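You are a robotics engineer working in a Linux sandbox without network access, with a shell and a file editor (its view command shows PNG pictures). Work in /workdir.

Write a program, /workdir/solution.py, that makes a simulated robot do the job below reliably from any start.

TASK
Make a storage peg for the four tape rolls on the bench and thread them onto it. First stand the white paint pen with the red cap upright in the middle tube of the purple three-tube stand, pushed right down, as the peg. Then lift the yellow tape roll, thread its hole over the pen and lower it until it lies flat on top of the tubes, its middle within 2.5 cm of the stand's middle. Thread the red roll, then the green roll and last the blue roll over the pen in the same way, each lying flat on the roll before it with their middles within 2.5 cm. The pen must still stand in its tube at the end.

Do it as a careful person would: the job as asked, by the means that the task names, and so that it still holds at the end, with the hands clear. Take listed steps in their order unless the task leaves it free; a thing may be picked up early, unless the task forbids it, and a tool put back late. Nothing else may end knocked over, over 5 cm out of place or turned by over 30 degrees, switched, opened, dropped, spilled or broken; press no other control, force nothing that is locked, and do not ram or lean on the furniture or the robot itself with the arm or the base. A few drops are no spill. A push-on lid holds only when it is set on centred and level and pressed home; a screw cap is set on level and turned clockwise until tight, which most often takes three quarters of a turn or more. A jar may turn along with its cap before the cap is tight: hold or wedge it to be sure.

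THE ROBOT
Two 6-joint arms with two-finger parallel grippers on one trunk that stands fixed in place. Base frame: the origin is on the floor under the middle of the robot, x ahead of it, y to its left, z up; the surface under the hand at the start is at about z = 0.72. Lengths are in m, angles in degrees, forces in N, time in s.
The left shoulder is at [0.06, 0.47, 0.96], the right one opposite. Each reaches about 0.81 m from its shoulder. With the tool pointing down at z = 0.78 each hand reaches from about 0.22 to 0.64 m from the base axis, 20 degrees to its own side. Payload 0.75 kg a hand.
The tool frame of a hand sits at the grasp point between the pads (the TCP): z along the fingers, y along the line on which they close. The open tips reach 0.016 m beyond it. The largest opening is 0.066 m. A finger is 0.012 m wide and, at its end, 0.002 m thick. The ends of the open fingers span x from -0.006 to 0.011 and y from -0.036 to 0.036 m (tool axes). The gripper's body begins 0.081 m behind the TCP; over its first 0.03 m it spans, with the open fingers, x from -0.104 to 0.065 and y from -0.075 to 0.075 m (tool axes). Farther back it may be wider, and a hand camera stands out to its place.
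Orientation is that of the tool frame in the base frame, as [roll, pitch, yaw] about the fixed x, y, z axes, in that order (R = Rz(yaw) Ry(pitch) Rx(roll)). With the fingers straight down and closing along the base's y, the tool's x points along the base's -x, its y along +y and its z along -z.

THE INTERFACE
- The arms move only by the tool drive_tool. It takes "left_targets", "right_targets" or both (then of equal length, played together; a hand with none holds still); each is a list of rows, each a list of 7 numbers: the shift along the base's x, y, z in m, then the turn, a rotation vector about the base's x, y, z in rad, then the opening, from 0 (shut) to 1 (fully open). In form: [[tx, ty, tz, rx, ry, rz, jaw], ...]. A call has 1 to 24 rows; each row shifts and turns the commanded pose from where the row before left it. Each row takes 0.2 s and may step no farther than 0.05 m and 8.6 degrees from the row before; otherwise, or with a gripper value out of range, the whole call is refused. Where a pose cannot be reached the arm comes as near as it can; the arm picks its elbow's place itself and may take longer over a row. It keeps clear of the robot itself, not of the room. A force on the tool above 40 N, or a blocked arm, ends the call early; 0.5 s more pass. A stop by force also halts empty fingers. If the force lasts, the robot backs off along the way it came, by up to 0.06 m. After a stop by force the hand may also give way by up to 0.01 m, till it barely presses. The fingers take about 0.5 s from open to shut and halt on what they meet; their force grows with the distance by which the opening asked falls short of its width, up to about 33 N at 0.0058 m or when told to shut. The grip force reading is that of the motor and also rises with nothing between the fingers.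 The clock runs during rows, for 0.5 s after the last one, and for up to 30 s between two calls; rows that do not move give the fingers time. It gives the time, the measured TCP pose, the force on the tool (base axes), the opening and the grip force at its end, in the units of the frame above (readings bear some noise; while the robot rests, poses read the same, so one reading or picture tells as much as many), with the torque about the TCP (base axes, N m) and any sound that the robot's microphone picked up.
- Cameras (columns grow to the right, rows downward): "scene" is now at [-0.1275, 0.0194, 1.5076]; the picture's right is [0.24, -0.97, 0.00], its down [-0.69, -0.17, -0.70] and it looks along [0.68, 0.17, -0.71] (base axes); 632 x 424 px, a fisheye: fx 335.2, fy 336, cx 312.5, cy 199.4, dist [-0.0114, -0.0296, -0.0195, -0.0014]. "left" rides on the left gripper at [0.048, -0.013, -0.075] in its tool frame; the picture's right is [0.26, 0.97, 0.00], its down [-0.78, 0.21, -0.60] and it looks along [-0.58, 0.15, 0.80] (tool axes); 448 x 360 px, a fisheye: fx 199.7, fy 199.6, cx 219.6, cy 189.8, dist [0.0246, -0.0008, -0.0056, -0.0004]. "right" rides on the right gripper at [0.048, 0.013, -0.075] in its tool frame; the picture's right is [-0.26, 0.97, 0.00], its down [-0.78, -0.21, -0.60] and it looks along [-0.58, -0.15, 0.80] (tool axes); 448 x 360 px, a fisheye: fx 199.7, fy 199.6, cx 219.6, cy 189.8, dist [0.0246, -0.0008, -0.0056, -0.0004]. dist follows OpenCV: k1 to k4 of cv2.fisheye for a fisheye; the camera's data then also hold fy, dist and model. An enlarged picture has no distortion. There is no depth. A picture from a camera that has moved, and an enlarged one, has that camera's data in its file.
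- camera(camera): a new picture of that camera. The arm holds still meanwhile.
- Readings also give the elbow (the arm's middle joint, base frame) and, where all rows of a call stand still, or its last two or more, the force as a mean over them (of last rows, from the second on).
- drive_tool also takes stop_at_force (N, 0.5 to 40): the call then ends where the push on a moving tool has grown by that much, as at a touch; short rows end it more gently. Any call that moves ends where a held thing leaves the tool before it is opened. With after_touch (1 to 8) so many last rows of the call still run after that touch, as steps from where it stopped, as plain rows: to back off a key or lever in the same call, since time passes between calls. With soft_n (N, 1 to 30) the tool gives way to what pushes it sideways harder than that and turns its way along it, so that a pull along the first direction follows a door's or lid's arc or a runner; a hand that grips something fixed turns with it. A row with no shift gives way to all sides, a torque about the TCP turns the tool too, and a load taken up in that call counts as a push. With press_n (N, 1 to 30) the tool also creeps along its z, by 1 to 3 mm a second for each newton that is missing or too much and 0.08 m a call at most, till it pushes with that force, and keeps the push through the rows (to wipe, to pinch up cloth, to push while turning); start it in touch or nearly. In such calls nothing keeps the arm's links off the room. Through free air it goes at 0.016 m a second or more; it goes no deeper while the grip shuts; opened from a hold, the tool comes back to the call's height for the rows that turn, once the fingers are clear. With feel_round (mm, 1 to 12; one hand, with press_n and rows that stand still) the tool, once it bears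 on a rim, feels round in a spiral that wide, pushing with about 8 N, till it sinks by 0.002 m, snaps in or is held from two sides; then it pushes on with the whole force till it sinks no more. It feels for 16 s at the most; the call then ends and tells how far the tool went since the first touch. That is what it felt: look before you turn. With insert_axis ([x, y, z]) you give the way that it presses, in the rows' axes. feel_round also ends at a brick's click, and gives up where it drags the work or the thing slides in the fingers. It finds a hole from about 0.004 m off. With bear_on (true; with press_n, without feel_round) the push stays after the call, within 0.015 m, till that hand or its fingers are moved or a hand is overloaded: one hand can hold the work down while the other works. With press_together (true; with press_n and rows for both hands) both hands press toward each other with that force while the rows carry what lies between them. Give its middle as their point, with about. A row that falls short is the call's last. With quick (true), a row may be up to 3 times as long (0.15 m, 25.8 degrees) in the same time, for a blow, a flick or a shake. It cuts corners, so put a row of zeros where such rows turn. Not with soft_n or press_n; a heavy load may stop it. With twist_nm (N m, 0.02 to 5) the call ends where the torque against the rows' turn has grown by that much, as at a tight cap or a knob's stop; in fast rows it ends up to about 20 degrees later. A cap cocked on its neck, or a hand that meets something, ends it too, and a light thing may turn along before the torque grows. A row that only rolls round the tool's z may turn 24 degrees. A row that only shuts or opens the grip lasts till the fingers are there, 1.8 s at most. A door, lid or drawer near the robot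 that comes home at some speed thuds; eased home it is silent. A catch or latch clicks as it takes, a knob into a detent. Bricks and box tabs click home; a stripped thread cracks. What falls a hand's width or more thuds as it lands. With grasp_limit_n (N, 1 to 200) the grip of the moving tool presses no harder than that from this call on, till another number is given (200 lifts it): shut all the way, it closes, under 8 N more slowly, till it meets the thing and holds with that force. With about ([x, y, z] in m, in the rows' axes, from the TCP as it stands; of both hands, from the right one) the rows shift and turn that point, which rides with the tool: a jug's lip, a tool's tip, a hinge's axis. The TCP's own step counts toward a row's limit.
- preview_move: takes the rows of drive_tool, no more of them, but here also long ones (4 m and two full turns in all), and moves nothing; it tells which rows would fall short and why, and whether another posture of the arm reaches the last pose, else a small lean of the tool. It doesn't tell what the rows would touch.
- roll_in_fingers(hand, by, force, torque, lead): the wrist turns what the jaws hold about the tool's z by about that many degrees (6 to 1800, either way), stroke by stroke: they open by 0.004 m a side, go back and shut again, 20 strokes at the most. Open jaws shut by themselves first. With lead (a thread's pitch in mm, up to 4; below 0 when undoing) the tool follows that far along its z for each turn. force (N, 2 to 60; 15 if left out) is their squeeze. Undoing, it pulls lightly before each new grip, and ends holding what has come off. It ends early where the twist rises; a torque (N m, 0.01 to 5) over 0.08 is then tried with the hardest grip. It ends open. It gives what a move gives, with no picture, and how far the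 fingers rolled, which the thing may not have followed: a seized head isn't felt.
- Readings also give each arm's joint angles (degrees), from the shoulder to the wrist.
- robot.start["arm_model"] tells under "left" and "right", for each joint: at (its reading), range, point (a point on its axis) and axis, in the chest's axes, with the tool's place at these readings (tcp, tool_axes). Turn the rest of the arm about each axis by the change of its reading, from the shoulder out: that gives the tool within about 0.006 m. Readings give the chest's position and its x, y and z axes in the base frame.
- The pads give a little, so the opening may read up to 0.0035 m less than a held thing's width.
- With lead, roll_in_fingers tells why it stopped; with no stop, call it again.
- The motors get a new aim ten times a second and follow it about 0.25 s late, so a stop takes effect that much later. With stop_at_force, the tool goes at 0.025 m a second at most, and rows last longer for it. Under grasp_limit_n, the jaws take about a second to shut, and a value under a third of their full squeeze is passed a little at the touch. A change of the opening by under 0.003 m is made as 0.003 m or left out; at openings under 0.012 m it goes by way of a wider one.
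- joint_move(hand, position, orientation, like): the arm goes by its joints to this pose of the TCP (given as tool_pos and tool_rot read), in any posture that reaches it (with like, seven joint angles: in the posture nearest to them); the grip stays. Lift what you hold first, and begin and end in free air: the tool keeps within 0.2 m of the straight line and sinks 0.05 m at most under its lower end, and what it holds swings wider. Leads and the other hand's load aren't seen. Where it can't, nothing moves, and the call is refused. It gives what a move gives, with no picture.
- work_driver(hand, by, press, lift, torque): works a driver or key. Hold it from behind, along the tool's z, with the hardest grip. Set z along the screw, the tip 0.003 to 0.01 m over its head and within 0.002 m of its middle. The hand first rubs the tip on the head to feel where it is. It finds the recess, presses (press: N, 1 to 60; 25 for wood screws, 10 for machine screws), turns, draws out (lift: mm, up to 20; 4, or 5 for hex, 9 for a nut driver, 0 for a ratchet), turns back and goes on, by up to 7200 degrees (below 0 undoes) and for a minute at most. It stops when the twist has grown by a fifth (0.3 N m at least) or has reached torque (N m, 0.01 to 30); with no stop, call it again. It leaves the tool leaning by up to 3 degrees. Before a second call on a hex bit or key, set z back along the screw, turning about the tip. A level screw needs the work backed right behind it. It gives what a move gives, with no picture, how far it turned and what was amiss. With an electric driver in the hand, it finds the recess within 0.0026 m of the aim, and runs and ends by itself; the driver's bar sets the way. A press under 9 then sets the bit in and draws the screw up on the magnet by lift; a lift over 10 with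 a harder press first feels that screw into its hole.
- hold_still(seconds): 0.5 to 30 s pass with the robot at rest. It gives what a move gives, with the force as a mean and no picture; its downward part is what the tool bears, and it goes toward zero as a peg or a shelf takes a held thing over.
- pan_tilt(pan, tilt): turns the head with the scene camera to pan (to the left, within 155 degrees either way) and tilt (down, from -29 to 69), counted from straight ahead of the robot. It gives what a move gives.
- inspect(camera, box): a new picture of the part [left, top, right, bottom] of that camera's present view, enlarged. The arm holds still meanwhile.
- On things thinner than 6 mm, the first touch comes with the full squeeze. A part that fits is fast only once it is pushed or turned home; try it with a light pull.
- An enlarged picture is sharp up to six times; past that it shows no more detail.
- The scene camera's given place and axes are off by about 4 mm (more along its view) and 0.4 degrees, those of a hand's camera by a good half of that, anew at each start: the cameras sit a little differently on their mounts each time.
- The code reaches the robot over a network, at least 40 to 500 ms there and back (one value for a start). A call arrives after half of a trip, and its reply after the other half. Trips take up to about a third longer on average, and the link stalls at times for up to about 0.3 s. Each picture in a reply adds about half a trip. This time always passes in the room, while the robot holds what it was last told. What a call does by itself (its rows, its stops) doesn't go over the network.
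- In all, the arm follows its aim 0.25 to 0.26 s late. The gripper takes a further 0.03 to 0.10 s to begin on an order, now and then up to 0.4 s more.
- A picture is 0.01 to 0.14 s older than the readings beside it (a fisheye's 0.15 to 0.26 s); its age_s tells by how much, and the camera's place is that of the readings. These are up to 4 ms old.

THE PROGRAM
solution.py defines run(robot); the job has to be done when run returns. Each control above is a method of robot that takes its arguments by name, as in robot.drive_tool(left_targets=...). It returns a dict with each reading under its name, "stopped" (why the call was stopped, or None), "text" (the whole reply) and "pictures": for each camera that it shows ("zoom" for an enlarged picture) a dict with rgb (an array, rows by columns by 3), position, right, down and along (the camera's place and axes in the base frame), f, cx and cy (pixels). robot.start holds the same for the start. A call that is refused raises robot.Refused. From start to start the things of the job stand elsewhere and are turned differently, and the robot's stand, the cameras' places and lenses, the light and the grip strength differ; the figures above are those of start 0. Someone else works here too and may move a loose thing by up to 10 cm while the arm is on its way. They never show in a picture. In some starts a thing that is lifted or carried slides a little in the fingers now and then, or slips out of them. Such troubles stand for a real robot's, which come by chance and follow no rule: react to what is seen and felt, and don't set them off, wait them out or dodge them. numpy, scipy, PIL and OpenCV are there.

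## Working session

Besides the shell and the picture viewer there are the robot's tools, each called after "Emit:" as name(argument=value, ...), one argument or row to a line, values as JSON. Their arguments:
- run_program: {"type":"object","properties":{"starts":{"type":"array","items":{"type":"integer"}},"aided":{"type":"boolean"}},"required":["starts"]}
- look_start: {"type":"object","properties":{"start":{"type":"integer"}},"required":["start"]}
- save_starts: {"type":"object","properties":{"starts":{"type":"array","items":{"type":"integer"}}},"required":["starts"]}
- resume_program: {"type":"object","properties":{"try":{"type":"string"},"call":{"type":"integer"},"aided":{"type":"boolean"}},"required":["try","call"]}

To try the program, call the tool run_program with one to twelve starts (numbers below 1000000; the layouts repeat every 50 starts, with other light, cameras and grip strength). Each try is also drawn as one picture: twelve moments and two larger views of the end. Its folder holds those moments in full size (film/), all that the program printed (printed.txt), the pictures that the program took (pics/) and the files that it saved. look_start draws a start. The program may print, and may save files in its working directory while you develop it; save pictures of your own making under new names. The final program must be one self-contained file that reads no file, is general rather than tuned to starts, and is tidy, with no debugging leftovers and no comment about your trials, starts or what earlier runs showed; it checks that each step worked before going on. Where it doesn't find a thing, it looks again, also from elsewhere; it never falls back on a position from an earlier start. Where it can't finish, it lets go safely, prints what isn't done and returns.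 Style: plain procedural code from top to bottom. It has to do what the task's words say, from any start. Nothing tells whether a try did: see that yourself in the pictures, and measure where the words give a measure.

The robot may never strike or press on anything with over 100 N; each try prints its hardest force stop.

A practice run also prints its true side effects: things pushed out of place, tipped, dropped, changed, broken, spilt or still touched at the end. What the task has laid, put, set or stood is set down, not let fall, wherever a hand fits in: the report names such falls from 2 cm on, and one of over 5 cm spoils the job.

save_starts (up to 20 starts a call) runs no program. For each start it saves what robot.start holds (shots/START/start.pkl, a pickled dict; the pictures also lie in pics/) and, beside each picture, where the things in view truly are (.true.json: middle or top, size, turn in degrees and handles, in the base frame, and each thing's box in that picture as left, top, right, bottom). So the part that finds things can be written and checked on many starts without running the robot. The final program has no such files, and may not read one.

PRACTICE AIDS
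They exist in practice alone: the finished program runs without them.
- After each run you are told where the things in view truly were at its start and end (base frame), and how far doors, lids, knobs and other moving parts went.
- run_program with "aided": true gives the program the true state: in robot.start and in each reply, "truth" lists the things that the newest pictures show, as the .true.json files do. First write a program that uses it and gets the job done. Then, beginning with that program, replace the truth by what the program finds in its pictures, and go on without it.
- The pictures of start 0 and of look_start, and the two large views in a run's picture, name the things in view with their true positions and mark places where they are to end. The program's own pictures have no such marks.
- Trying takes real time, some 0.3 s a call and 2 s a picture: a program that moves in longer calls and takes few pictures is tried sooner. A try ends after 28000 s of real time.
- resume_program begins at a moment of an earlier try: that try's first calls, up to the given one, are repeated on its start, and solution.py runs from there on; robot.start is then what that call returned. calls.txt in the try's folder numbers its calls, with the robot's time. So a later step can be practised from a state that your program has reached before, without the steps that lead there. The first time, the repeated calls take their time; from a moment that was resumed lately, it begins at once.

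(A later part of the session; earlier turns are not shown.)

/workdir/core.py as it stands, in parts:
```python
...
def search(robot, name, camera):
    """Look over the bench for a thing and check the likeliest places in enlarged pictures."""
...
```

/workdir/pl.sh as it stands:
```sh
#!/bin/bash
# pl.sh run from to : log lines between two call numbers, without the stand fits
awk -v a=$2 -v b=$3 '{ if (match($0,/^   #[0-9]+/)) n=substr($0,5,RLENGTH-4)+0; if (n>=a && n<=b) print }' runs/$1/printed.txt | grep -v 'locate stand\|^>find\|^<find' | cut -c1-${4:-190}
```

```bash
cd /workdir && ./pl.sh 021_start39 176 290 170
```

```text
   #176 t213.2 l n13 p[0.3323, 0.4779, 0.9947] q[-3, -22, 0, 125, 2, 66, -20] F[13.6, -0.1, 1.9] w0.0181
>check ['green', 'right'] call 176
   #179 t217.0 r n14 p[0.327, -0.4841, 0.9916] q[-6, -22, 0, 126, 4, 66, -23] F[11.5, 0.0, 0.7] w0.0659
MEASURE [177, 178] green sup 0.95 off [ 3.8 -0.1  0.2] ax [-0.1  0.2] dguess [ 3.8 -0.1  0.2] tilt 0 ERR [-0.2 -0.1  0.2]
MEASURE [177, 178] cap sup 0.97 off [ 1.   2.4 -0.7] ax [-0.8 -0.4] dguess [-0.6  0.4  0.1] TRUE [  1.   2. 115.] tilt 0 ERR [-1.6 -0.4 -0.7]
<check [np.True_, True]
<put_in_place None
>put_in_place ['blue'] call 179
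 [183] locate blue sup 0.99 [ 403.1 -225.1  725.4] ax[-0.2  0.1 57.3] d[-1.9 -1.9 -0.6 -0.1 -0.2 -1.3]
GRIP blue right z [0.71, 0.0, -0.71] x [-0.71, 0.0, -0.71] heading 70 cost 2.7
>pick_up ['blue', 'right', np.int64(70)] call 183
   #184 t221.4 r n12 p[0.4281, -0.2694, 0.9214] q[12, 6, 0, 123, 63, 42, -103] F[-8.5, -3.0, 2.3] w0.0659
   #185 t223.3 r n6 p[0.4306, -0.2659, 0.8176] q[12, 23, 0, 125, 85, 37, -132] F[3.0, -1.0, 5.0] w0.0659
 [186] locate blue sup 0.98 [ 410.2 -231.6  729.7] ax[ 2.  -1.8 57.2] d[ 7.2 -6.5  4.3  1.9  2.2 -2.7]
   #187 t224.6 r n3 p[0.4439, -0.2568, 0.7776] q[13, 32, 0, 120, 90, 38, -137] F[-8.8, -1.8, 6.8] w0.0659
 [188] locate blue sup 0.99 [ 411.1 -232.   726.9] ax[ 2.4 -1.5 57.2] d[ 0.9 -0.4 -2.8 -0.4  0.5 -2.1]
   #189 t225.9 r n2 p[0.4444, -0.2565, 0.7771] q[13, 32, 0, 120, 90, 38, -137] F[-9.9, -2.2, 5.9] w0.034
   #190 t227.2 r n4 p[0.4499, -0.2487, 0.7516] q[14, 37, 0, 117, 93, 38, -140] F[-8.9, -3.3, 7.8] w0.034
   #191 t228.8 r n5 p[0.4505, -0.2484, 0.7407] q[14, 39, 0, 117, 95, 38, -142] F[-10.5, -4.7, 10.1] w0.0336 press
   #192 t230.4 r n5 p[0.451, -0.2484, 0.7405] q[14, 39, 0, 117, 95, 38, -142] F[-10.9, -5.8, 12.8] w0.033 press
   #193 t231.1 r n1 p[0.4505, -0.2483, 0.7407] q[14, 39, 0, 117, 95, 38, -142] F[9.5, 2.0, -4.0] w0.0342
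   #194 t232.3 r n2 p[0.4491, -0.2491, 0.7408] q[14, 39, 0, 117, 94, 38, -141] F[6.7, 0.4, 0.5] w0.0091
<pick_up True
>bring ['blue', 'right'] call 194
   #195 t237.7 r n24 p[0.5094, -0.1298, 0.9144] q[29, 29, 0, 83, 32, 46, -53] F[-14.1, -7.9, -0.7] w0.009
   #196 t241.0 r n14 p[0.5066, 0.0998, 0.9012] q[54, 60, 0, 33, -9, 45, 12] F[-17.2, -23.7, -1.3] w0.009
>lower ['blue', 'right'] call 196
   #197 t243.8 l n11 p[0.448, 0.2407, 0.956] q[16, 7, 0, 114, 56, 44, -90] F[-12.4, 5.8, 0.2] w0.0659
MEASURE [198, 199] blue sup 0.76 off [  5.9 -17.9  45.2] ax [-5.1  8.2] dguess [ 0.4 -0.8 -4.7] tilt 9 ERR [-0.1  0.1  0.2]
<lower False
>lay_down ['right', 0.92] call 199
   #200 t249.8 r n24 p[0.447, -0.248, 0.9298] q[13, 11, 0, 115, 61, 47, -96] F[13.7, 3.4, -4.6] w0.0091
   #201 t252.7 r n12 p[0.4483, -0.252, 0.7681] q[13, 34, 0, 119, 92, 38, -139] F[-8.5, -3.4, 6.3] w0.0085
   #202 t253.5 r n1 p[0.4492, -0.2476, 0.7578] q[14, 36, 0, 118, 92, 38, -138] F[-9.8, -3.3, 7.0] w0.0085
   #203 t255.0 r n5 p[0.4486, -0.2476, 0.7449] q[14, 38, 0, 117, 93, 38, -140] F[-8.2, -3.3, 7.6] w0.0085 press
   #204 t256.6 r n5 p[0.451, -0.2466, 0.7407] q[14, 39, 0, 116, 95, 38, -142] F[-9.9, -4.2, 14.1] w0.0085 press
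   #205 t258.2 r n5 p[0.4512, -0.2465, 0.7407] q[14, 39, 0, 116, 95, 38, -142] F[-8.8, -3.0, 11.4] w0.0085 press
   #206 t258.9 r n1 p[0.4499, -0.2463, 0.7411] q[14, 39, 0, 117, 95, 38, -141] F[9.8, 3.0, -5.7] w0.0085
   #207 t260.1 r n2 p[0.4452, -0.2458, 0.7409] q[14, 39, 0, 117, 94, 38, -141] F[1.9, 0.9, -0.7] w0.0328
   #208 t262.2 r n8 p[0.442, -0.259, 0.7867] q[12, 30, 0, 120, 84, 38, -130] F[10.2, 3.9, -10.2] w0.0335
<lay_down None
<bring False
   #209 t266.3 r n17 p[0.334, -0.4789, 0.9859] q[-4, -20, 0, 126, 3, 65, -21] F[12.1, -0.7, 0.4] w0.0335
>check ['blue', 'left'] call 209
   #212 t269.5 l n11 p[0.3283, 0.4796, 0.9809] q[-4, -21, 0, 127, 4, 65, -21] F[13.4, 0.1, 1.2] w0.0659
MEASURE [210, 211] blue sup 0.01 REJECTED off [40.1 78.1 33.3] ax [ 2.6 -1.5] dguess [40.1 78.1 33.3] tilt 0 ERR [125.1 446.1 141.3]
<check [False, False]
 [216] locate blue sup 1.00 [ 391.9 -221.6  725.3] ax[-0.2  0.1 57.3] d[-3.2 -0.8 -0.7 -0.1 -0.2 -1.7]
GRIP blue right z [0.77, 0.0, -0.64] x [-0.64, 0.0, -0.77] heading -40 cost 3.1
>pick_up ['blue', 'right', np.int64(-40)] call 216
   #217 t275.0 r n19 p[0.3446, -0.2313, 0.922] q[64, 17, 0, 111, -50, 78, 127] F[-3.8, -10.9, 1.3] w0.0655
   #218 t276.8 r n6 p[0.3389, -0.233, 0.8191] q[64, 30, 0, 115, -55, 66, 142] F[1.3, 2.2, 4.2] w0.0655
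 [219] locate blue sup 1.00 [ 364.7 -227.6  705.5] ax[ 2.8 -5.1 57. ] d[-27.1  -6.  -19.8   5.1   3.1  -1.7]
   #220 t278.3 r n4 p[0.3294, -0.2498, 0.7553] q[63, 35, 0, 121, -60, 53, 153] F[-0.3, 3.4, 4.9] w0.0655
 [221] locate blue sup 1.00 [ 368.5 -237.   709.9] ax[ 2.5 -5.2 57. ] d[ 3.8 -9.5  4.4 -0.2  0.4 -7.1]
   #222 t279.6 r n2 p[0.3291, -0.251, 0.7541] q[62, 35, 0, 121, -60, 53, 153] F[0.1, 3.3, 4.6] w0.0335
   #223 t281.0 r n4 p[0.3408, -0.2672, 0.7355] q[60, 38, 0, 122, -65, 50, 157] F[0.4, 3.3, 4.3] w0.0335
   #224 t282.6 r n5 p[0.3403, -0.2696, 0.7299] q[59, 39, 0, 122, -66, 50, 158] F[-7.4, -7.0, 15.6] w0.0328 press
   #225 t284.1 r n5 p[0.3403, -0.2696, 0.7299] q[59, 39, 0, 122, -66, 50, 158] F[-6.0, -2.3, 12.9] w0.0328 press
   #226 t285.1 r n1 p[0.3392, -0.2711, 0.7304] q[60, 39, 0, 122, -65, 50, 158] F[4.1, 4.4, -1.6] w0.0336
   #227 t286.3 r n2 p[0.3384, -0.2726, 0.7301] q[60, 39, 0, 122, -66, 50, 158] F[4.1, 6.7, -0.1] w0.0095
<pick_up True
>bring ['blue', 'right'] call 227
   #228 t291.6 r n24 p[0.4009, -0.1104, 0.913] q[58, 24, 0, 90, -34, 59, 85] F[-9.0, -12.1, 0.7] w0.0063
   #229 t295.0 r n14 p[0.5009, 0.1172, 0.8968] q[55, 60, 0, 34, -12, 39, 17] F[-14.7, -19.0, 0.9] w0.0062
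>lower ['blue', 'right'] call 229
   #230 t297.8 l n11 p[0.4443, 0.2601, 0.9558] q[13, 6, 0, 116, 57, 46, -94] F[-12.8, 3.8, 0.5] w0.0659
MEASURE [231, 232] blue sup 0.77 off [ 6.5  7.1 41.6] ax [-12.1  -2.3] dguess [ 6.2  6.1 -4.8] tilt 12 ERR [-0.5  0.1  0.6]
<lower False
>lay_down ['right', 0.92] call 232
   #233 t303.6 r n24 p[0.3472, -0.2501, 0.9358] q[60, 9, 0, 116, -48, 71, 119] F[7.5, 10.4, -3.7] w0.0057
   #234 t304.4 r n1 p[0.3392, -0.2709, 0.9358] q[60, 7, 0, 120, -49, 72, 124] F[7.5, 10.7, -5.5] w0.0057
   #235 t307.8 r n13 p[0.3376, -0.2721, 0.7548] q[60, 34, 0, 124, -64, 52, 156] F[-3.1, -3.2, 6.2] w0.0057
   #236 t308.5 r n1 p[0.337, -0.2737, 0.7479] q[60, 35, 0, 124, -64, 51, 156] F[-5.6, -7.2, 7.2] w0.0057
   #237 t310.1 r n5 p[0.3376, -0.2734, 0.7407] q[60, 37, 0, 123, -64, 51, 156] F[-5.9, -6.6, 10.0] w0.0057 press
   #238 t311.6 r n5 p[0.3382, -0.2731, 0.7379] q[59, 37, 0, 123, -64, 50, 156] F[-6.2, -6.4, 10.7] w0.0059 press
   #239 t313.2 r n5 p[0.3382, -0.2732, 0.7362] q[59, 38, 0, 123, -65, 50, 157] F[-4.4, -6.0, 11.9] w0.0057 press
   #240 t314.8 r n5 p[0.3385, -0.273, 0.736] q[59, 38, 0, 123, -65, 50, 157] F[-5.6, -6.7, 12.2] w0.0057 press
   #241 t315.5 r n1 p[0.3366, -0.2768, 0.7363] q[59, 38, 0, 123, -64, 51, 157] F[4.2, 6.4, -6.6] w0.0057
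   #242 t316.7 r n2 p[0.3352, -0.2791, 0.7358] q[59, 38, 0, 124, -64, 51, 157] F[3.4, 6.1, -7.8] w0.0337
   #243 t318.9 r n8 p[0.3267, -0.2708, 0.7869] q[61, 28, 0, 125, -57, 55, 148] F[6.3, 7.6, -10.6] w0.0337
<lay_down None
<bring False
   #244 t324.2 r n24 p[0.3334, -0.4582, 0.9759] q[3, -17, 0, 124, 0, 68, -4] F[11.9, 2.8, 2.6] w0.0337
   #245 t325.2 r n2 p[0.3323, -0.4744, 0.9811] q[-4, -19, 0, 125, 5, 66, -20] F[10.9, 0.1, 3.6] w0.0337
>check ['blue', 'left'] call 245
   #248 t328.2 l n10 p[0.3288, 0.481, 0.9791] q[-5, -20, 0, 127, 4, 65, -22] F[13.4, 0.5, 0.7] w0.0659
MEASURE [246, 247] blue sup 0.01 REJECTED off [40.4 76.5 33. ] ax [1.8 0.3] dguess [40.4 76.5 33. ] tilt 0 ERR [126.4 458.5 141. ]
<check [False, False]
 [252] locate blue sup 0.99 [ 390.8 -236.4  725.2] ax[-0.3  0.  57.3] d[-1.8 -0.7 -0.8 -0.  -0.3 -1.3]
GRIP blue right z [0.77, 0.0, -0.64] x [-0.64, 0.0, -0.77] heading 90 cost 3.6
>pick_up ['blue', 'right', np.int64(90)] call 252
   #253 t332.5 r n13 p[0.43, -0.2712, 0.9219] q[7, 15, 0, 113, 60, 62, -118] F[-11.0, -3.4, 2.7] w0.0658
   #254 t334.3 r n6 p[0.4288, -0.2695, 0.8175] q[7, 30, 0, 115, 69, 55, -136] F[-9.0, -3.4, 6.3] w0.0658
 [255] locate blue sup 0.99 [ 402.1 -235.3  728.5] ax[ 1.4 -1.7 57.3] d[11.3  1.1  3.3  1.7  1.7 -2.6]
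   #256 t335.6 r n3 p[0.4436, -0.2501, 0.776] q[9, 39, 0, 110, 74, 53, -139] F[-9.6, -3.2, 5.9] w0.0658
 [257] locate blue sup 1.00 [ 400.6 -234.   727.2] ax[ 2.1 -1.4 57.2] d[-1.5  1.3 -1.3 -0.4  0.7 -2.1]
   #258 t337.0 r n2 p[0.4442, -0.2495, 0.7752] q[10, 39, 0, 110, 74, 53, -139] F[-9.6, -2.0, 6.5] w0.0337
   #259 t338.4 r n4 p[0.441, -0.2364, 0.7535] q[11, 43, 0, 108, 76, 52, -140] F[-9.0, -3.0, 6.3] w0.0337
   #260 t339.9 r n5 p[0.4415, -0.2361, 0.7425] q[12, 44, 0, 107, 77, 52, -141] F[-11.3, -5.7, 11.9] w0.033 press
   #261 t341.5 r n5 p[0.4417, -0.236, 0.7425] q[12, 45, 0, 107, 77, 52, -141] F[-8.7, -5.4, 11.1] w0.0328 press
   #262 t342.2 r n1 p[0.4407, -0.2362, 0.7428] q[11, 44, 0, 108, 77, 52, -141] F[13.3, 2.4, -7.1] w0.0344
   #263 t343.4 r n2 p[0.4387, -0.2366, 0.7426] q[11, 44, 0, 108, 76, 52, -141] F[7.1, 2.0, -1.1] w0.0059
<pick_up True
>bring ['blue', 'right'] call 263
   #264 t348.8 r n24 p[0.4958, -0.1538, 0.9139] q[26, 30, 0, 81, 33, 58, -66] F[-13.1, -8.4, -0.5] w0.0059
   #265 t352.9 r n18 p[0.5035, 0.1161, 0.9023] q[55, 60, 0, 33, -13, 40, 16] F[-16.2, -23.1, 0.6] w0.0059
>lower ['blue', 'right'] call 265
   #266 t355.7 l n11 p[0.4449, 0.2572, 0.9574] q[13, 6, 0, 116, 56, 46, -93] F[-13.3, 4.4, 0.6] w0.0659
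MEASURE [267, 268] blue sup 0.72 off [ 2.7 -1.9 46.7] ax [-4.7  8.9] dguess [ 0.1 -1.5 -4.3] tilt 10 ERR [-0.3  0.1  0.7]
   #269 t358.3 r n7 p[0.5002, 0.1144, 0.8545] q[54, 59, 0, 47, -5, 23, 16] F[4.5, 7.5, 4.0] w0.0059
   #270 t359.2 r n1 p[0.5048, 0.1111, 0.8546] q[53, 59, 0, 47, -1, 23, 12] F[1.7, 3.4, -6.9] w0.0059
   #271 t360.1 r n1 p[0.5043, 0.1136, 0.8583] q[53, 59, 0, 47, -2, 23, 13] F[15.3, 18.7, -5.7] w0.0059
   #272 t360.8 r n1 p[0.5025, 0.1131, 0.8577] q[53, 59, 0, 47, -2, 22, 13] F[19.4, 24.5, -6.6] w0.0059
MEASURE [273, 274] blue sup 0.53 off [-3.6  0.1  5.4] ax [0.4 0. ] dguess [-3.2  3.2 -3.3] tilt 1 ERR [1.4 0.1 1.3]
   #275 t362.3 r n1 p[0.5046, 0.1094, 0.8598] q[53, 58, 0, 48, -1, 22, 12] F[19.5, 26.7, -6.5] w0.0059
   #276 t363.2 r n1 p[0.5075, 0.1081, 0.8598] q[53, 58, 0, 48, -3, 22, 13] F[5.3, 8.8, 0.5] w0.0059
   #277 t364.1 r n1 p[0.5063, 0.1104, 0.8642] q[53, 58, 0, 48, -1, 23, 12] F[-9.4, -13.9, 2.1] w0.0059
   #278 t364.9 r n1 p[0.506, 0.1082, 0.8575] q[53, 58, 0, 49, -3, 22, 13] F[5.2, 6.1, 1.9] w0.0059
MEASURE [279, 280] blue sup 0.75 off [-1.2 -4.6  4.6] ax [0.1 0.5] dguess [-1.4  0.2 -0. ] tilt 0 ERR [-0.2  0.4  0.6]
   #281 t367.1 r n5 p[0.5059, 0.1094, 0.8533] q[53, 58, 0, 49, -3, 20, 13] F[-0.4, -0.4, 7.5] w0.0059 press
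   #282 t368.6 r n5 p[0.506, 0.1095, 0.8532] q[53, 58, 0, 49, -3, 20, 13] F[-2.7, -5.6, 6.9] w0.0059 press
   #283 t369.4 r n1 p[0.5058, 0.1092, 0.8534] q[53, 58, 0, 49, -3, 20, 14] F[-0.7, -0.5, -4.2] w0.0059
MEASURE [284, 285] blue sup 0.74 off [-1.6 -3.6  0.7] ax [-0.1 -0.3] dguess [-0.5 -0.2  0.2] tilt 0 ERR [0.4 0.4 0.7]
<lower True
   #286 t371.2 r n2 p[0.5057, 0.1093, 0.8534] q[53, 58, 0, 49, -3, 20, 14] F[15.2, 18.8, -3.4] w0.0169
   #287 t373.1 r n7 p[0.499, 0.1014, 0.9008] q[53, 52, 0, 52, -2, 24, 13] F[16.9, 22.4, -4.4] w0.0169
<bring True
   #288 t377.3 r n18 p[0.3307, -0.4746, 1.0039] q[-4, -23, 0, 124, 5, 68, -21] F[10.8, 0.7, 2.1] w0.0169
>check ['blue', 'left'] call 288
```

```bash
cd /workdir && ./pl.sh 021_start6 8 66 170; grep 'MEASURE.* cap' runs/021_start6/printed.txt | cut -c1-170
```

```text
   #12 t10.6 r n10 p[0.299, -0.1049, 0.9252] q[51, 34, 0, 70, 12, 99, 31] F[-12.8, -15.8, -2.0] w0.0659
 [14] locate pen sup 0.17 REJECTED [762.5 127.3 730.1] ax[-49.6 -28.6   0.8] d[ 9.8 -1.4  2.  -0.3  0.7 -0. ]
 [15] locate pen sup 0.71 [329.6 -26.6 726.4] ax[-57.2   2.6  -2.1] d[ 5.5  3.6 -1.7 -0.1 -2.1  2.4]
   #16 t14.2 r n11 p[0.3243, -0.4793, 0.9837] q[-6, -22, 0, 127, 5, 66, -23] F[10.9, -0.5, 4.3] w0.0659
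>plan_shift ['pen', 100] call 16
<plan_shift ['right', '[11.2 -0.  76.5] ax[-55.3   0.   14.8]', 0, '[ 365.6 -358.7  728.1] ax[-28.7  49.6   0. ]']
>shift_over ['pen', 'right', 0] call 16
GRIP pen right z [-0.97, 0.0, 0.26] x [-0.26, 0.0, -0.97] heading 0 cost 5.1
>pick_up ['pen', 'right', 0] call 16
   #17 t21.9 r n24 p[0.2671, -0.0252, 0.9124] q[60, 36, 0, 67, 13, 86, -119] F[-11.3, -19.0, -3.1] w0.0659
   #18 t23.4 r n5 p[0.2611, -0.0276, 0.8258] q[61, 39, 0, 77, 12, 70, -122] F[2.8, 3.6, 4.7] w0.0659
 [19] locate pen sup 0.93 [321.6 -26.2 724.9] ax[-57.2   2.7  -1. ] d[-8.   0.5 -1.5 -0.   1.1 -0.1]
   #20 t24.9 r n3 p[0.2476, -0.0222, 0.7732] q[62, 44, 0, 79, 14, 63, -122] F[-0.9, -5.1, 4.1] w0.0659
 [21] locate pen sup 0.82 [319.6 -27.5 723.5] ax[-57.2   2.6  -0.8] d[-2.  -1.4 -1.3  0.   0.2  0.1]
   #22 t26.3 r n2 p[0.2459, -0.023, 0.7713] q[62, 45, 0, 79, 14, 63, -122] F[-0.3, -0.4, 3.8] w0.034
   #23 t27.7 r n4 p[0.2432, -0.0236, 0.7481] q[62, 47, 0, 80, 15, 60, -123] F[3.4, 4.2, 4.8] w0.034
   #24 t29.3 r n5 p[0.2422, -0.0247, 0.7361] q[63, 48, 0, 80, 15, 58, -123] F[2.5, 1.4, 11.4] w0.0344 press
   #25 t30.9 r n5 p[0.2422, -0.0248, 0.7361] q[63, 48, 0, 80, 15, 58, -123] F[2.3, 1.6, 11.0] w0.0344 press
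   #26 t31.8 r n1 p[0.2415, -0.0258, 0.7361] q[62, 48, 0, 80, 15, 59, -124] F[8.1, 16.7, -5.2] w0.0336
   #27 t33.0 r n2 p[0.241, -0.0293, 0.7358] q[62, 48, 0, 81, 15, 59, -124] F[9.3, 14.9, 0.8] w0.0144
<pick_up True
>lay_down ['right', 0.82] call 27
   #28 t35.2 r n19 p[0.2412, -0.0284, 0.8005] q[62, 41, 0, 80, 14, 67, -121] F[-2.4, -3.9, -0.1] w0.0 STOP stopped in row 6 (right hand): the held thing left the tool; th
   TEXT ['stopped in row 6 (right hand): the held thing left the tool; the commanded pose is now the measured one']
   #29 t36.5 r n2 p[0.2412, -0.0284, 0.8006] q[62, 41, 0, 80, 14, 67, -121] F[-2.1, -4.8, 0.1] w0.034
   #30 t38.7 r n8 p[0.2439, -0.0279, 0.8484] q[62, 38, 0, 76, 13, 75, -120] F[-2.0, -1.1, -8.8] w0.034
<lay_down None
<shift_over None
   #31 t44.1 r n24 p[0.3719, -0.3873, 0.9739] q[13, -7, 0, 115, 3, 68, -41] F[13.6, 3.8, 2.6] w0.034
   #32 t45.9 r n6 p[0.3306, -0.4771, 0.9905] q[-2, -20, 0, 125, 1, 68, -18] F[12.9, 0.6, 2.2] w0.034
 [36] locate pen sup 0.20 REJECTED [633.8 734.1 723.2] ax[-38.8 -42.1   0.3] d[-7.1 -8.9 -4.9 -0.4  0.1  2.3]
 [37] locate pen sup 0.07 REJECTED [577.4 747.  727.3] ax[-19.  -54.1   0.3] d[-1.6 -4.4 -0.8 -0.3  0.1  0.7]
 [38] locate pen sup 0.17 REJECTED [637.7  23.6 726.9] ax[-13.2 -55.8   0. ] d[-2.4 -4.8 -1.2 -0.   0.   1.7]
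   #39 t50.5 r n10 p[0.2979, -0.1029, 0.9206] q[52, 34, 0, 70, 12, 98, 31] F[-12.9, -15.9, -2.3] w0.0659
 [41] locate pen sup 0.83 [325.6 -37.2 725.1] ax[-57.2   2.9  -1.5] d[ 8.7  2.7 -3.  -0.  -1.5  2.1]
   #42 t54.1 r n11 p[0.332, -0.4765, 0.9883] q[-4, -20, 0, 125, 4, 66, -21] F[11.2, -0.9, 4.0] w0.0659
>plan_shift ['pen', 100] call 42
<plan_shift ['right', '[11.2 -0.  76.5] ax[-55.3   0.   14.8]', 0, '[ 365.6 -358.7  728.1] ax[-28.7  49.6   0. ]']
>shift_over ['pen', 'right', 0] call 42
GRIP pen right z [-0.97, 0.0, 0.26] x [-0.26, 0.0, -0.97] heading 0 cost 8.1
>pick_up ['pen', 'right', 0] call 42
   #43 t62.0 r n24 p[0.2903, -0.0684, 0.9192] q[55, 28, 0, 78, 13, 81, -112] F[-10.6, -16.1, -1.9] w0.0659
   #44 t63.0 r n2 p[0.2576, -0.0382, 0.912] q[60, 32, 0, 73, 13, 84, -119] F[-10.6, -17.5, -2.7] w0.0659
   #45 t64.6 r n5 p[0.2596, -0.0354, 0.8249] q[60, 38, 0, 80, 13, 69, -123] F[2.5, 4.3, 4.6] w0.0659
 [46] locate pen sup 0.92 [318.  -37.3 723.2] ax[-57.2   3.   -0.7] d[-7.6 -0.1 -1.9  0.2  0.7 -0.1]
   #47 t66.0 r n3 p[0.2452, -0.0336, 0.7762] q[62, 42, 0, 83, 15, 62, -123] F[3.2, 3.6, 5.7] w0.0659
 [48] locate pen sup 0.83 [317.5 -37.1 725.5] ax[-57.2   3.2  -0.9] d[-0.5  0.2  2.3  0.1 -0.2 -0.2]
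   #49 t67.5 r n2 p[0.2448, -0.0341, 0.7742] q[62, 43, 0, 83, 15, 62, -123] F[0.8, -1.1, 4.4] w0.034
   #50 t68.9 r n4 p[0.2387, -0.0335, 0.7471] q[62, 46, 0, 83, 15, 59, -123] F[-1.3, -6.2, 6.0] w0.034
   #51 t70.5 r n5 p[0.2385, -0.0343, 0.7357] q[62, 47, 0, 83, 15, 58, -123] F[-4.5, -9.8, 10.2] w0.0344 press
   #52 t72.1 r n5 p[0.2385, -0.034, 0.7357] q[62, 47, 0, 82, 15, 58, -123] F[-6.0, -10.2, 9.7] w0.0348 press
   #53 t72.9 r n1 p[0.238, -0.0348, 0.7357] q[62, 47, 0, 83, 15, 58, -123] F[8.9, 16.1, -4.2] w0.0338
   #54 t74.1 r n2 p[0.2375, -0.0368, 0.7357] q[62, 47, 0, 83, 15, 58, -123] F[8.8, 13.8, 0.4] w0.0144
<pick_up True
>lay_down ['right', 0.82] call 54
   #55 t78.3 r n18 p[0.3241, -0.2864, 0.8201] q[26, 13, 0, 126, 21, 44, -110] F[12.3, 7.0, -6.5] w0.0144
   #56 t79.9 r n5 p[0.329, -0.293, 0.7621] q[24, 22, 0, 128, 28, 34, -119] F[3.5, 2.7, 5.6] w0.0144
   #57 t80.8 r n1 p[0.3266, -0.2929, 0.7535] q[24, 24, 0, 127, 28, 33, -119] F[-10.0, -5.6, 6.6] w0.0144
   #58 t82.3 r n5 p[0.327, -0.2929, 0.7452] q[24, 26, 0, 127, 28, 32, -120] F[-7.4, -4.7, 7.3] w0.0144 press
   #59 t84.0 r n5 p[0.3268, -0.2926, 0.7373] q[24, 27, 0, 127, 30, 31, -122] F[-7.5, -5.2, 10.9] w0.0144 press
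   #60 t85.6 r n5 p[0.3272, -0.2923, 0.7372] q[24, 27, 0, 127, 30, 31, -122] F[-8.4, -4.8, 11.1] w0.0146 press
   #61 t86.4 r n1 p[0.3268, -0.2925, 0.7372] q[25, 27, 0, 127, 29, 31, -121] F[7.1, 2.8, -4.6] w0.0144
   #62 t88.4 r n2 p[0.3269, -0.2921, 0.7374] q[25, 27, 0, 127, 29, 31, -122] F[3.2, 1.0, 0.4] w0.0334
   #63 t90.6 r n8 p[0.3264, -0.2964, 0.7926] q[24, 18, 0, 126, 23, 41, -114] F[-2.6, -0.6, -10.7] w0.0334
<lay_down None
<shift_over None
   #64 t96.0 r n24 p[0.345, -0.438, 0.969] q[3, -15, 0, 124, 5, 64, -38] F[12.5, 1.4, 0.2] w0.0334
   #65 t97.7 r n5 p[0.3332, -0.4782, 0.9826] q[-3, -20, 0, 126, 2, 66, -19] F[13.4, 0.1, 0.9] w0.0334
 [69] locate pen sup 0.88 [ 374.8 -357.3  731.9] ax[-30.8  48.3  -1.1] d[-7.2 -2.5  3.8 -1.  -0.5 -2.5]
GRIP pen right z [-0.77, 0.0, -0.64] x [-0.64, 0.0, 0.77] heading 0 cost 2.4
>pick_up ['pen', 'right', 0] call 69
MEASURE [157, 158] cap sup 1.00 off [ 3.1 -0.3 -1.1] ax [-0.6  0.2] dguess [ 0.9 -0.3 -0. ] TRUE [ 2.  0. 61.] tilt 0 ERR [-0.1  0.1 52.9]
MEASURE [193, 194] cap sup 0.85 off [ 3.7  0.3 -0.7] ax [-1.1 -0. ] dguess [0.6 0.6 0.3] TRUE [ 2.  0. 61.] tilt 0 ERR [-0.5  0.2 53.2]
MEASURE [233, 234] cap sup 0.85 off [ 3.1 -0.   1.3] ax [-8.6 -3. ] dguess [-0.6 -0.4  2.1] TRUE [-6. -3. 62.] tilt 9 ERR [-8.1 -3.1 52.8]
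MEASURE [274, 275] cap sup 0.83 off [ 2.1 -0.  -0. ] ax [-7.8 -3.2] dguess [-1.   0.  -1.3] TRUE [-6. -3. 62.] tilt 9 ERR [-7.6 -3.4 51.7]
```

```bash
cd /workdir && cat > firsts.py <<'E'
import sys,re,glob
seatz=dict(pen=728,yellow=778,red=798,green=818,blue=834)
for f in sorted(sum([glob.glob(f'runs/{r}_*/printed.txt') for r in sys.argv[1:]],[])):
    L=open(f).read().split('\n')
    for i,l in enumerate(L):
        if l.startswith('>lower'):
            m=next(x for x in L[i:] if x.startswith('MEASURE') or x.startswith('<lower'))
            g=re.search(r'(\w+) sup (\S+).* off \[(.*?)\] ax \[(.*?)\] dguess \[(.*?)\]',m)
            if not g or g[1]=='pen': continue
            off=list(map(float,g[3].split())); q=re.search(r'p\[(.*?)\] q\[(.*?)\].* w(\S+)',L[i-1])
            print(f.split('/')[1],g[1],l.split("'")[3],'z',round(seatz[g[1]]+off[2]),'xy',off[:2],'ax',g[4],'| dg',g[5],'| tcpz',q[1].split()[-1],'q',q[2],'w',q[3])
E
python3 firsts.py 015 021; grep -h 'locate stand' runs/021_start39/printed.txt | awk 'NR%4==1' | cut -c1-90 | tail -14
```

```text
015_start10 yellow left z 900 xy [8.3, -5.3] ax -6.4  9.  | dg  3.9 -4.6 12.7 | tcpz 0.9063 q 46, 50, 0, 49, -7, 43, 8 w 0.0064
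015_start10 yellow left z 897 xy [4.7, -5.0] ax -0.3  4.  | dg  3.  -2.8  9.9 | tcpz 0.9023 q 46, 50, 0, 49, -4, 44, 8 w 0.006
015_start10 red right z 908 xy [4.3, -7.1] ax  1.9 -5.6 | dg   4.2 -10.   13.4 | tcpz 0.9098 q 35, 42, 0, 64, 25, 42, -38 w 0.0083
015_start10 green left z 902 xy [4.1, 2.2] ax  0.7 -1.5 | dg -0.7 -1.1 10.9 | tcpz 0.909 q 44, 50, 0, 48, 0, 44, -1 w 0.0055
015_start10 blue right z 906 xy [10.5, -4.5] ax  1.2 -1.5 | dg  5.8 -6.8 14.4 | tcpz 0.9142 q 35, 41, 0, 64, 24, 41, -39 w 0.0057
015_start11 yellow left z 892 xy [-15.1, 0.3] ax -0.6 -2.7 | dg -16.3   0.8  -3.8 | tcpz 0.9055 q 31, 30, 0, 87, 43, 45, -76 w 0.0108
015_start11 red left z 894 xy [-15.9, -1.6] ax  1.5 -0.3 | dg -15.6   2.6  -5.1 | tcpz 0.9074 q 32, 29, 0, 87, 43, 43, -69 w 0.0055
015_start11 green left z 900 xy [-9.8, 0.7] ax  0.5 -0.9 | dg -14.2   2.1  -3.3 | tcpz 0.9128 q 31, 28, 0, 88, 42, 41, -71 w 0.006
015_start11 blue right z 891 xy [-6.0, 5.5] ax  1.7 -0.1 | dg -9.1  4.5 -0.7 | tcpz 0.9054 q 54, 48, 0, 53, -7, 41, 13 w 0.0058
015_start16 yellow left z 895 xy [-3.8, -6.2] ax  1.1 -0.4 | dg -4.5 -7.6  7.9 | tcpz 0.9002 q 46, 41, 0, 66, 31, 44, -50 w 0.0099
015_start16 red right z 908 xy [2.3, 0.5] ax -0.5 -2.  | dg -1.3 -1.1 12.4 | tcpz 0.9122 q 40, 29, 0, 86, 39, 40, -66 w 0.0092
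015_start16 green left z 900 xy [0.4, -11.5] ax -1.6  9.7 | dg  -3.4 -10.6   8.6 | tcpz 0.9064 q 48, 39, 0, 69, 26, 40, -43 w 0.0058
015_start16 blue right z 910 xy [2.8, -3.3] ax  2.4 -2.5 | dg -0.3 -3.9 12.2 | tcpz 0.9156 q 39, 29, 0, 85, 40, 42, -65 w 0.0058
015_start23 yellow left z 899 xy [-10.5, -5.3] ax -1.   0.1 | dg -10.4  -5.9   3.4 | tcpz 0.9104 q 27, 35, 0, 76, 38, 45, -65 w 0.0073
015_start23 red left z 901 xy [-10.2, -11.4] ax  0.  -0.2 | dg -11.5  -7.2   2.8 | tcpz 0.9119 q 27, 36, 0, 73, 38, 48, -63 w 0.0105
015_start23 green left z 899 xy [-6.6, -6.6] ax -2.5 -1.1 | dg -11.8  -7.5   2.4 | tcpz 0.9123 q 26, 36, 0, 75, 38, 46, -65 w 0.0083
015_start23 blue right z 896 xy [-4.4, -15.2] ax 0.5 3.5 | dg  -5.5 -14.4   6.9 | tcpz 0.9102 q 52, 56, 0, 40, -16, 37, 20 w 0.0058
015_start6 yellow left z 910 xy [5.4, 2.8] ax 3.6 5.1 | dg  1.5  5.7 20.4 | tcpz 0.9078 q 49, 42, 0, 64, 24, 41, -40 w 0.0089
015_start6 red right z 911 xy [-0.7, 8.5] ax -1.  -0.9 | dg -3.6  4.8 11.6 | tcpz 0.9177 q 38, 26, 0, 90, 41, 40, -68 w 0.0103
015_start6 green left z 916 xy [6.3, 5.3] ax 3.9 4.7 | dg  2.2  5.8 19.7 | tcpz 0.9145 q 49, 40, 0, 65, 25, 41, -40 w 0.0095
015_start6 blue right z 901 xy [-0.1, 3.3] ax  -1.3 -11.  | dg -2.   1.8  2.2 | tcpz 0.9195 q 37, 26, 0, 89, 41, 43, -67 w 0.0055
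015_start9 yellow left z 906 xy [5.4, 3.7] ax 0.3 3.1 | dg  5.   2.4 11.6 | tcpz 0.9098 q 28, 34, 0, 77, 38, 44, -64 w 0.0059
015_start9 red left z 915 xy [5.9, -0.9] ax 3.6 4.2 | dg  6.3  2.8 11.5 | tcpz 0.9191 q 28, 35, 0, 74, 38, 47, -62 w 0.007
015_start9 green left z 906 xy [8.3, 4.3] ax -0.8  1.7 | dg  4.   3.3 10.8 | tcpz 0.9101 q 28, 34, 0, 77, 37, 44, -63 w 0.0053
015_start9 blue right z 897 xy [10.1, -3.4] ax -0.7  2.1 | dg  5.1 -5.5  6.9 | tcpz 0.9111 q 51, 57, 0, 37, -13, 44, 16 w 0.0056
021_start11 yellow left z 891 xy [-15.9, 3.2] ax  0.2 -2.8 | dg -16.    3.9  -4.2 | tcpz 0.9044 q 30, 29, 0, 90, 53, 43, -85 w 0.0097
021_start11 red left z 892 xy [-14.3, -10.7] ax -2.4 18.7 | dg -16.6  -7.8  -8.7 | tcpz 0.9097 q 30, 29, 0, 89, 53, 43, -84 w 0.0078
021_start11 green left z 896 xy [-13.1, 3.7] ax  1.6 -2.1 | dg -16.7   4.4  -2.7 | tcpz 0.9095 q 30, 27, 0, 92, 53, 39, -81 w 0.0066
021_start11 blue right z 890 xy [-5.8, 4.3] ax 2.5 0.4 | dg -9.3  4.5  1.2 | tcpz 0.9025 q 57, 45, 0, 61, -25, 36, 38 w 0.006
021_start13 yellow right z 905 xy [3.8, 0.2] ax  2.9 -3.2 | dg  5.3 -2.4  3.3 | tcpz 0.9068 q 30, 34, 0, 82, 50, 46, -79 w 0.0096
021_start13 red right z 897 xy [4.7, 0.5] ax  0.1 -1.4 | dg 2.3 0.2 4.5 | tcpz 0.9013 q 31, 31, 0, 87, 50, 39, -78 w 0.0107
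021_start13 green left z 890 xy [1.7, 1.3] ax -3.9  5.  | dg -0.9 -0.3  3.8 | tcpz 0.8954 q 47, 50, 0, 52, 21, 38, -30 w 0.0085
021_start13 blue right z 892 xy [5.0, -5.5] ax -1.7 -4.4 | dg  4.6 -3.5 -3.4 | tcpz 0.9066 q 30, 31, 0, 86, 49, 40, -77 w 0.0057
021_start26 yellow left z 893 xy [0.1, 12.6] ax  3.3 -2.3 | dg -1.8 10.9  8.4 | tcpz 0.8984 q 47, 43, 0, 66, 39, 42, -60 w 0.0062
021_start26 red right z 894 xy [-10.1, 3.1] ax -2.   3.1 | dg -9.   3.  -1.8 | tcpz 0.9106 q 37, 26, 0, 94, 53, 40, -85 w 0.0104
021_start26 green left z 896 xy [0.0, 8.7] ax  4.3 -1.6 | dg -1.6  8.1  8.3 | tcpz 0.9015 q 48, 40, 0, 70, 36, 37, -54 w 0.0104
021_start26 blue right z 898 xy [-7.1, 1.7] ax -2.4  3.4 | dg -10.2   1.3  -1.1 | tcpz 0.919 q 37, 24, 0, 96, 52, 37, -80 w 0.0057
021_start39 yellow left z 901 xy [10.2, -2.4] ax -4.8 15.9 | dg 10.2 -2.3  9.2 | tcpz 0.9048 q 25, 29, 0, 90, 52, 43, -83 w 0.0056
021_start39 red left z 912 xy [10.8, -0.6] ax 1.9 5.4 | dg  8.4  1.9 12.5 | tcpz 0.9122 q 25, 30, 0, 86, 51, 46, -81 w 0.006
021_start39 green left z 910 xy [9.9, 1.6] ax -1.2  2.4 | dg  8.6  2.3 11.3 | tcpz 0.9113 q 25, 29, 0, 89, 52, 43, -84 w 0.0071
021_start39 blue right z 879 xy [5.9, -17.9] ax -5.1  8.2 | dg  0.4 -0.8 -4.7 | tcpz 0.9012 q 54, 60, 0, 33, -9, 45, 12 w 0.009
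021_start39 blue right z 876 xy [6.5, 7.1] ax -12.1  -2.3 | dg  6.2  6.1 -4.8 | tcpz 0.8968 q 55, 60, 0, 34, -12, 39, 17 w 0.0062
021_start39 blue right z 881 xy [2.7, -1.9] ax -4.7  8.9 | dg  0.1 -1.5 -4.3 | tcpz 0.9023 q 55, 60, 0, 33, -13, 40, 16 w 0.0059
021_start6 yellow left z 912 xy [4.2, 8.7] ax 3.  4.4 | dg  2.2  9.  20.6 | tcpz 0.9098 q 47, 41, 0, 67, 37, 39, -55 w 0.0097
021_start6 red right z 909 xy [-5.5, 3.2] ax  0.3 -0.6 | dg -3.9  3.2 13.2 | tcpz 0.9149 q 36, 27, 0, 92, 53, 42, -84 w 0.011
021_start6 green left z 913 xy [4.8, 6.9] ax 4.2 8.6 | dg  2.5  7.  22.1 | tcpz 0.9103 q 48, 40, 0, 68, 36, 39, -55 w 0.0099
021_start6 blue right z 908 xy [-1.5, 5.0] ax 1.  0.8 | dg -2.9  4.2 12.  | tcpz 0.9176 q 36, 26, 0, 93, 50, 40, -77 w 0.0057
021_start9 yellow left z 904 xy [7.4, 6.6] ax -0.2  2.6 | dg  5.9  5.2 11.6 | tcpz 0.9076 q 27, 34, 0, 80, 47, 40, -73 w 0.0076
021_start9 red left z 911 xy [5.4, 2.1] ax 2.7 3.5 | dg  4.7  4.8 12.5 | tcpz 0.915 q 27, 34, 0, 79, 47, 43, -71 w 0.0084
021_start9 green left z 908 xy [8.1, 4.4] ax -1.2  1.3 | dg  5.4  1.8 10.1 | tcpz 0.9125 q 27, 34, 0, 80, 46, 41, -72 w 0.0095
021_start9 blue right z 895 xy [6.4, -4.1] ax 2.3 0.8 | dg  3.6 -5.3  7.7 | tcpz 0.9062 q 51, 56, 0, 38, -10, 43, 16 w 0.0084
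 [78] locate stand sup 0.91 [476.8 128.4 722.6] ax[-0.5 -0.  57.3] d[-0.5 -0.2  0.5 -0.  -
 [87] locate stand sup 0.75 [477.4 128.6 722.3] ax[-0.5 -0.  57.3] d[ 0.1 -0.  -0.  -0.  -
 [96] locate stand sup 0.99 [477.4 128.6 722.3] ax[-0.4 -0.  57.3] d[-4.7 -5.7  2.3  0.  -
 [117] locate stand sup 0.99 [478.2 139.6 738. ] ax[ 4.  -5.7 56.9] d[ 1.4 11.2 15.2  5.5 
 [127] locate stand sup 0.96 [478.  139.5 738.4] ax[ 4.  -5.8 56.9] d[ 0.6 10.9 16.   5.6 
 [151] locate stand sup 0.98 [477.3 128.6 722.4] ax[-0.5 -0.  57.3] d[-0.  -0.1  0.1  0.  
 [160] locate stand sup 0.99 [477.6 128.6 722.3] ax[-0.5 -0.  57.3] d[ 0.7  0.2 -0.6 -0.  
 [172] locate stand sup 0.99 [477.5 128.6 722.4] ax[-0.6  0.  57.3] d[ 0. -0. -0. -0. -0. 
 [181] locate stand sup 0.99 [477.4 128.6 722.3] ax[-0.4 -0.  57.3] d[-4.7 -5.7  2.3  0.  
 [211] locate stand sup 0.94 [458.9 147.4 711.2] ax[ 1.1 -1.7 57.3] d[-16.6   0.7 -10.9   
 [246] locate stand sup 0.98 [475.3 146.7 722.2] ax[-0.6 -0.  57.3] d[ 0.   0.1 -0.  -0.  
 [268] locate stand sup 0.96 [457.8 146.5 710.4] ax[ 1.1 -1.8 57.3] d[-17.6  -0.2 -11.6   
 [280] locate stand sup 0.94 [457.4 146.8 710.4] ax[ 1.1 -1.9 57.3] d[-18.3  -0.  -11.4   
 [290] locate stand sup 0.95 [457.7 146.9 710.7] ax[ 1.1 -1.8 57.3] d[-17.8   0.1 -11.4   
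```

```bash
cd /workdir && ./pl.sh 021_start6 212 234 170; ./pl.sh 021_start39 58 92 170
```

```text
   #212 t285.5 l n7 p[0.4387, -0.0527, 0.9103] q[48, 40, 0, 68, 36, 39, -55] F[-13.4, 15.0, 0.7] w0.0099
>lower ['green', 'left'] call 212
   #213 t288.6 r n12 p[0.3733, -0.1748, 0.9672] q[31, -1, 0, 122, 55, 33, -79] F[-8.4, -6.2, 2.1] w0.0655
MEASURE [214, 215] green sup 0.78 off [ 4.8  6.9 94.6] ax [4.2 8.6] dguess [ 2.5  7.  22.1] tilt 9 ERR [ 0.8 -0.1 -0.4]
   #216 t290.2 l n2 p[0.436, -0.0584, 0.8965] q[50, 43, 0, 62, 20, 42, -44] F[-14.4, 17.8, -1.4] w0.0099
   #217 t291.0 l n1 p[0.4385, -0.058, 0.8979] q[50, 43, 0, 62, 19, 42, -43] F[-10.1, 14.1, 1.0] w0.0099
   #218 t291.8 l n1 p[0.4391, -0.0594, 0.8979] q[51, 44, 0, 62, 19, 42, -42] F[-15.2, 18.9, -1.2] w0.0099
MEASURE [219, 220] green sup 0.68 off [ 2.3  1.4 77.9] ax [ 0.4 -0. ] dguess [-0.2  1.7 -3.1] tilt 0 ERR [ 1.3  0.4 -0.1]
   #221 t295.0 l n10 p[0.4355, -0.0555, 0.8285] q[51, 48, 0, 67, 23, 32, -48] F[2.2, -2.5, 5.3] w0.0099
   #222 t295.8 l n1 p[0.4396, -0.0594, 0.8264] q[51, 49, 0, 66, 22, 33, -47] F[-13.7, 17.0, 2.5] w0.0099
MEASURE [223, 224] green sup 0.75 off [4.5 2.  5.3] ax [-0.4 -0.5] dguess [ 1.4  0.6 -0.4] tilt 1 ERR [ 0.5  0.  -0.7]
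   #225 t298.2 l n5 p[0.4407, -0.0613, 0.8209] q[51, 50, 0, 65, 23, 32, -48] F[-8.3, 11.1, 8.5] w0.0099 press
   #226 t299.8 l n5 p[0.4407, -0.0617, 0.8209] q[51, 50, 0, 65, 24, 32, -48] F[-9.3, 10.6, 7.3] w0.0099 press
   #227 t300.8 l n1 p[0.4402, -0.0611, 0.8209] q[51, 50, 0, 65, 23, 32, -48] F[-1.2, 1.0, -4.3] w0.0099
MEASURE [228, 229] green sup 0.73 off [4.9 0.2 1.2] ax [-0.1 -0.4] dguess [-0.2 -0.5  1.5] tilt 0 ERR [-0.1  0.2  0.2]
<lower True
   #230 t302.7 l n2 p[0.4405, -0.0611, 0.8213] q[51, 50, 0, 65, 23, 32, -48] F[1.1, -1.1, -4.3] w0.0207
   #231 t304.9 l n8 p[0.4374, -0.0552, 0.8698] q[50, 44, 0, 65, 20, 38, -45] F[13.4, -17.5, -6.8] w0.0207
<bring True
   #232 t309.1 l n18 p[0.3341, 0.4775, 1.0013] q[-4, -22, 0, 124, 3, 67, -20] F[12.1, 1.0, 1.7] w0.0207
>check ['green', 'right'] call 232
   #61 t68.6 l n11 p[0.4222, 0.3215, 0.9237] q[2, 4, 0, 126, 62, 49, -110] F[1.4, 1.7, 6.2] w0.0657
   #62 t70.4 l n6 p[0.4214, 0.3203, 0.8199] q[3, 21, 0, 129, 80, 42, -137] F[4.0, 1.6, 4.8] w0.0657
 [63] locate yellow sup 1.00 [386.4 272.3 725.7] ax[ 0.7  0.1 57.3] d[-10.5  -8.8  -4.7  -0.    1.   -4.4]
   #64 t71.7 l n3 p[0.4169, 0.2948, 0.7714] q[8, 30, 0, 128, 92, 38, -146] F[-11.4, 3.2, 7.7] w0.0657
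 [65] locate yellow sup 0.97 [389.8 269.7 728.2] ax[ 0.5  0.4 57.3] d[ 3.4 -2.6  2.4 -0.4 -0.2 -0.6]
   #66 t73.0 l n2 p[0.4175, 0.2945, 0.7695] q[8, 30, 0, 128, 93, 38, -146] F[-10.6, 0.3, 6.6] w0.0337
   #67 t74.2 l n3 p[0.4259, 0.2826, 0.7538] q[10, 34, 0, 125, 96, 39, -150] F[-10.1, 3.1, 8.4] w0.0337
   #68 t75.7 l n5 p[0.4263, 0.2825, 0.7432] q[10, 36, 0, 125, 98, 39, -152] F[-9.7, 2.3, 9.5] w0.0337 press
   #69 t77.3 l n5 p[0.4268, 0.2827, 0.7401] q[9, 37, 0, 124, 99, 39, -153] F[-13.0, 6.4, 17.1] w0.0346 press
   #70 t78.8 l n5 p[0.4278, 0.2827, 0.7404] q[9, 37, 0, 124, 100, 39, -153] F[-10.2, 6.4, 16.0] w0.0342 press
   #71 t79.7 l n1 p[0.4273, 0.2826, 0.7404] q[9, 37, 0, 124, 100, 39, -154] F[10.0, -2.5, -0.2] w0.0336
   #72 t80.8 l n2 p[0.4258, 0.2822, 0.7402] q[9, 37, 0, 125, 99, 40, -154] F[7.3, -1.8, 0.0] w0.0078
<pick_up True
>bring ['yellow', 'left'] call 72
   #73 t85.8 l n22 p[0.5123, 0.1387, 0.9048] q[25, 29, 0, 90, 52, 43, -83] F[-16.3, 7.5, 1.2] w0.0056
>lower ['yellow', 'left'] call 73
   #74 t89.0 r n13 p[0.4486, 0.0132, 0.9417] q[46, 32, 0, 78, 32, 33, -45] F[-10.3, -10.5, 0.5] w0.0659
MEASURE [75, 76] yellow sup 0.85 off [ 10.2  -2.4 123.3] ax [-4.8 15.9] dguess [10.2 -2.3  9.2] tilt 17 ERR [-0.8  0.6  0.3]
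   #77 t90.6 l n3 p[0.5037, 0.142, 0.9027] q[29, 31, 0, 80, 25, 53, -58] F[-17.7, 10.6, -1.0] w0.0056
MEASURE [78, 79] yellow sup 0.75 off [ -1.1   0.  120.6] ax [0.5 2.8] dguess [-2.  -2.7  0.7] tilt 1 ERR [ 0.9  0.  -0.4]
   #80 t95.0 l n16 p[0.5029, 0.145, 0.7911] q[30, 41, 0, 84, 27, 40, -63] F[-2.6, 3.0, 5.6] w0.0056
   #81 t95.7 l n1 p[0.5071, 0.1445, 0.7919] q[30, 42, 0, 83, 27, 41, -64] F[-18.5, 8.3, 2.9] w0.0056
MEASURE [82, 83] yellow sup 0.58 off [1.5 4.6 6.1] ax [ 0.  -2.8] dguess [-0.2  2.  -2.8] tilt 3 ERR [-1.5  0.6 -1.9]
   #84 t97.9 l n5 p[0.5082, 0.1431, 0.7846] q[30, 43, 0, 83, 28, 40, -64] F[-11.5, 6.5, 7.6] w0.0056 press
   #85 t99.5 l n5 p[0.5085, 0.143, 0.7844] q[30, 43, 0, 82, 28, 40, -64] F[-9.2, 5.6, 7.4] w0.0056 press
   #86 t100.3 l n1 p[0.5087, 0.1432, 0.7842] q[30, 43, 0, 82, 27, 40, -64] F[-6.5, 3.2, -4.0] w0.0056
MEASURE [87, 88] yellow sup 0.82 off [3.7 3.7 1.3] ax [ 1.  -1.3] dguess [0.6 0.5 2.8] tilt 2 ERR [-0.3 -0.3  0.3]
<lower True
   #89 t102.0 l n2 p[0.5094, 0.144, 0.7845] q[30, 43, 0, 82, 27, 40, -64] F[-5.3, 2.7, -3.9] w0.0167
   #90 t104.2 l n8 p[0.5085, 0.149, 0.8382] q[30, 37, 0, 82, 24, 46, -61] F[-1.6, 0.0, -10.2] w0.0167
<bring True
   #91 t107.9 l n15 p[0.3356, 0.4771, 0.9933] q[-3, -21, 0, 124, 2, 66, -20] F[14.0, 0.2, 2.2] w0.0167
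>check ['yellow', 'right'] call 91
```

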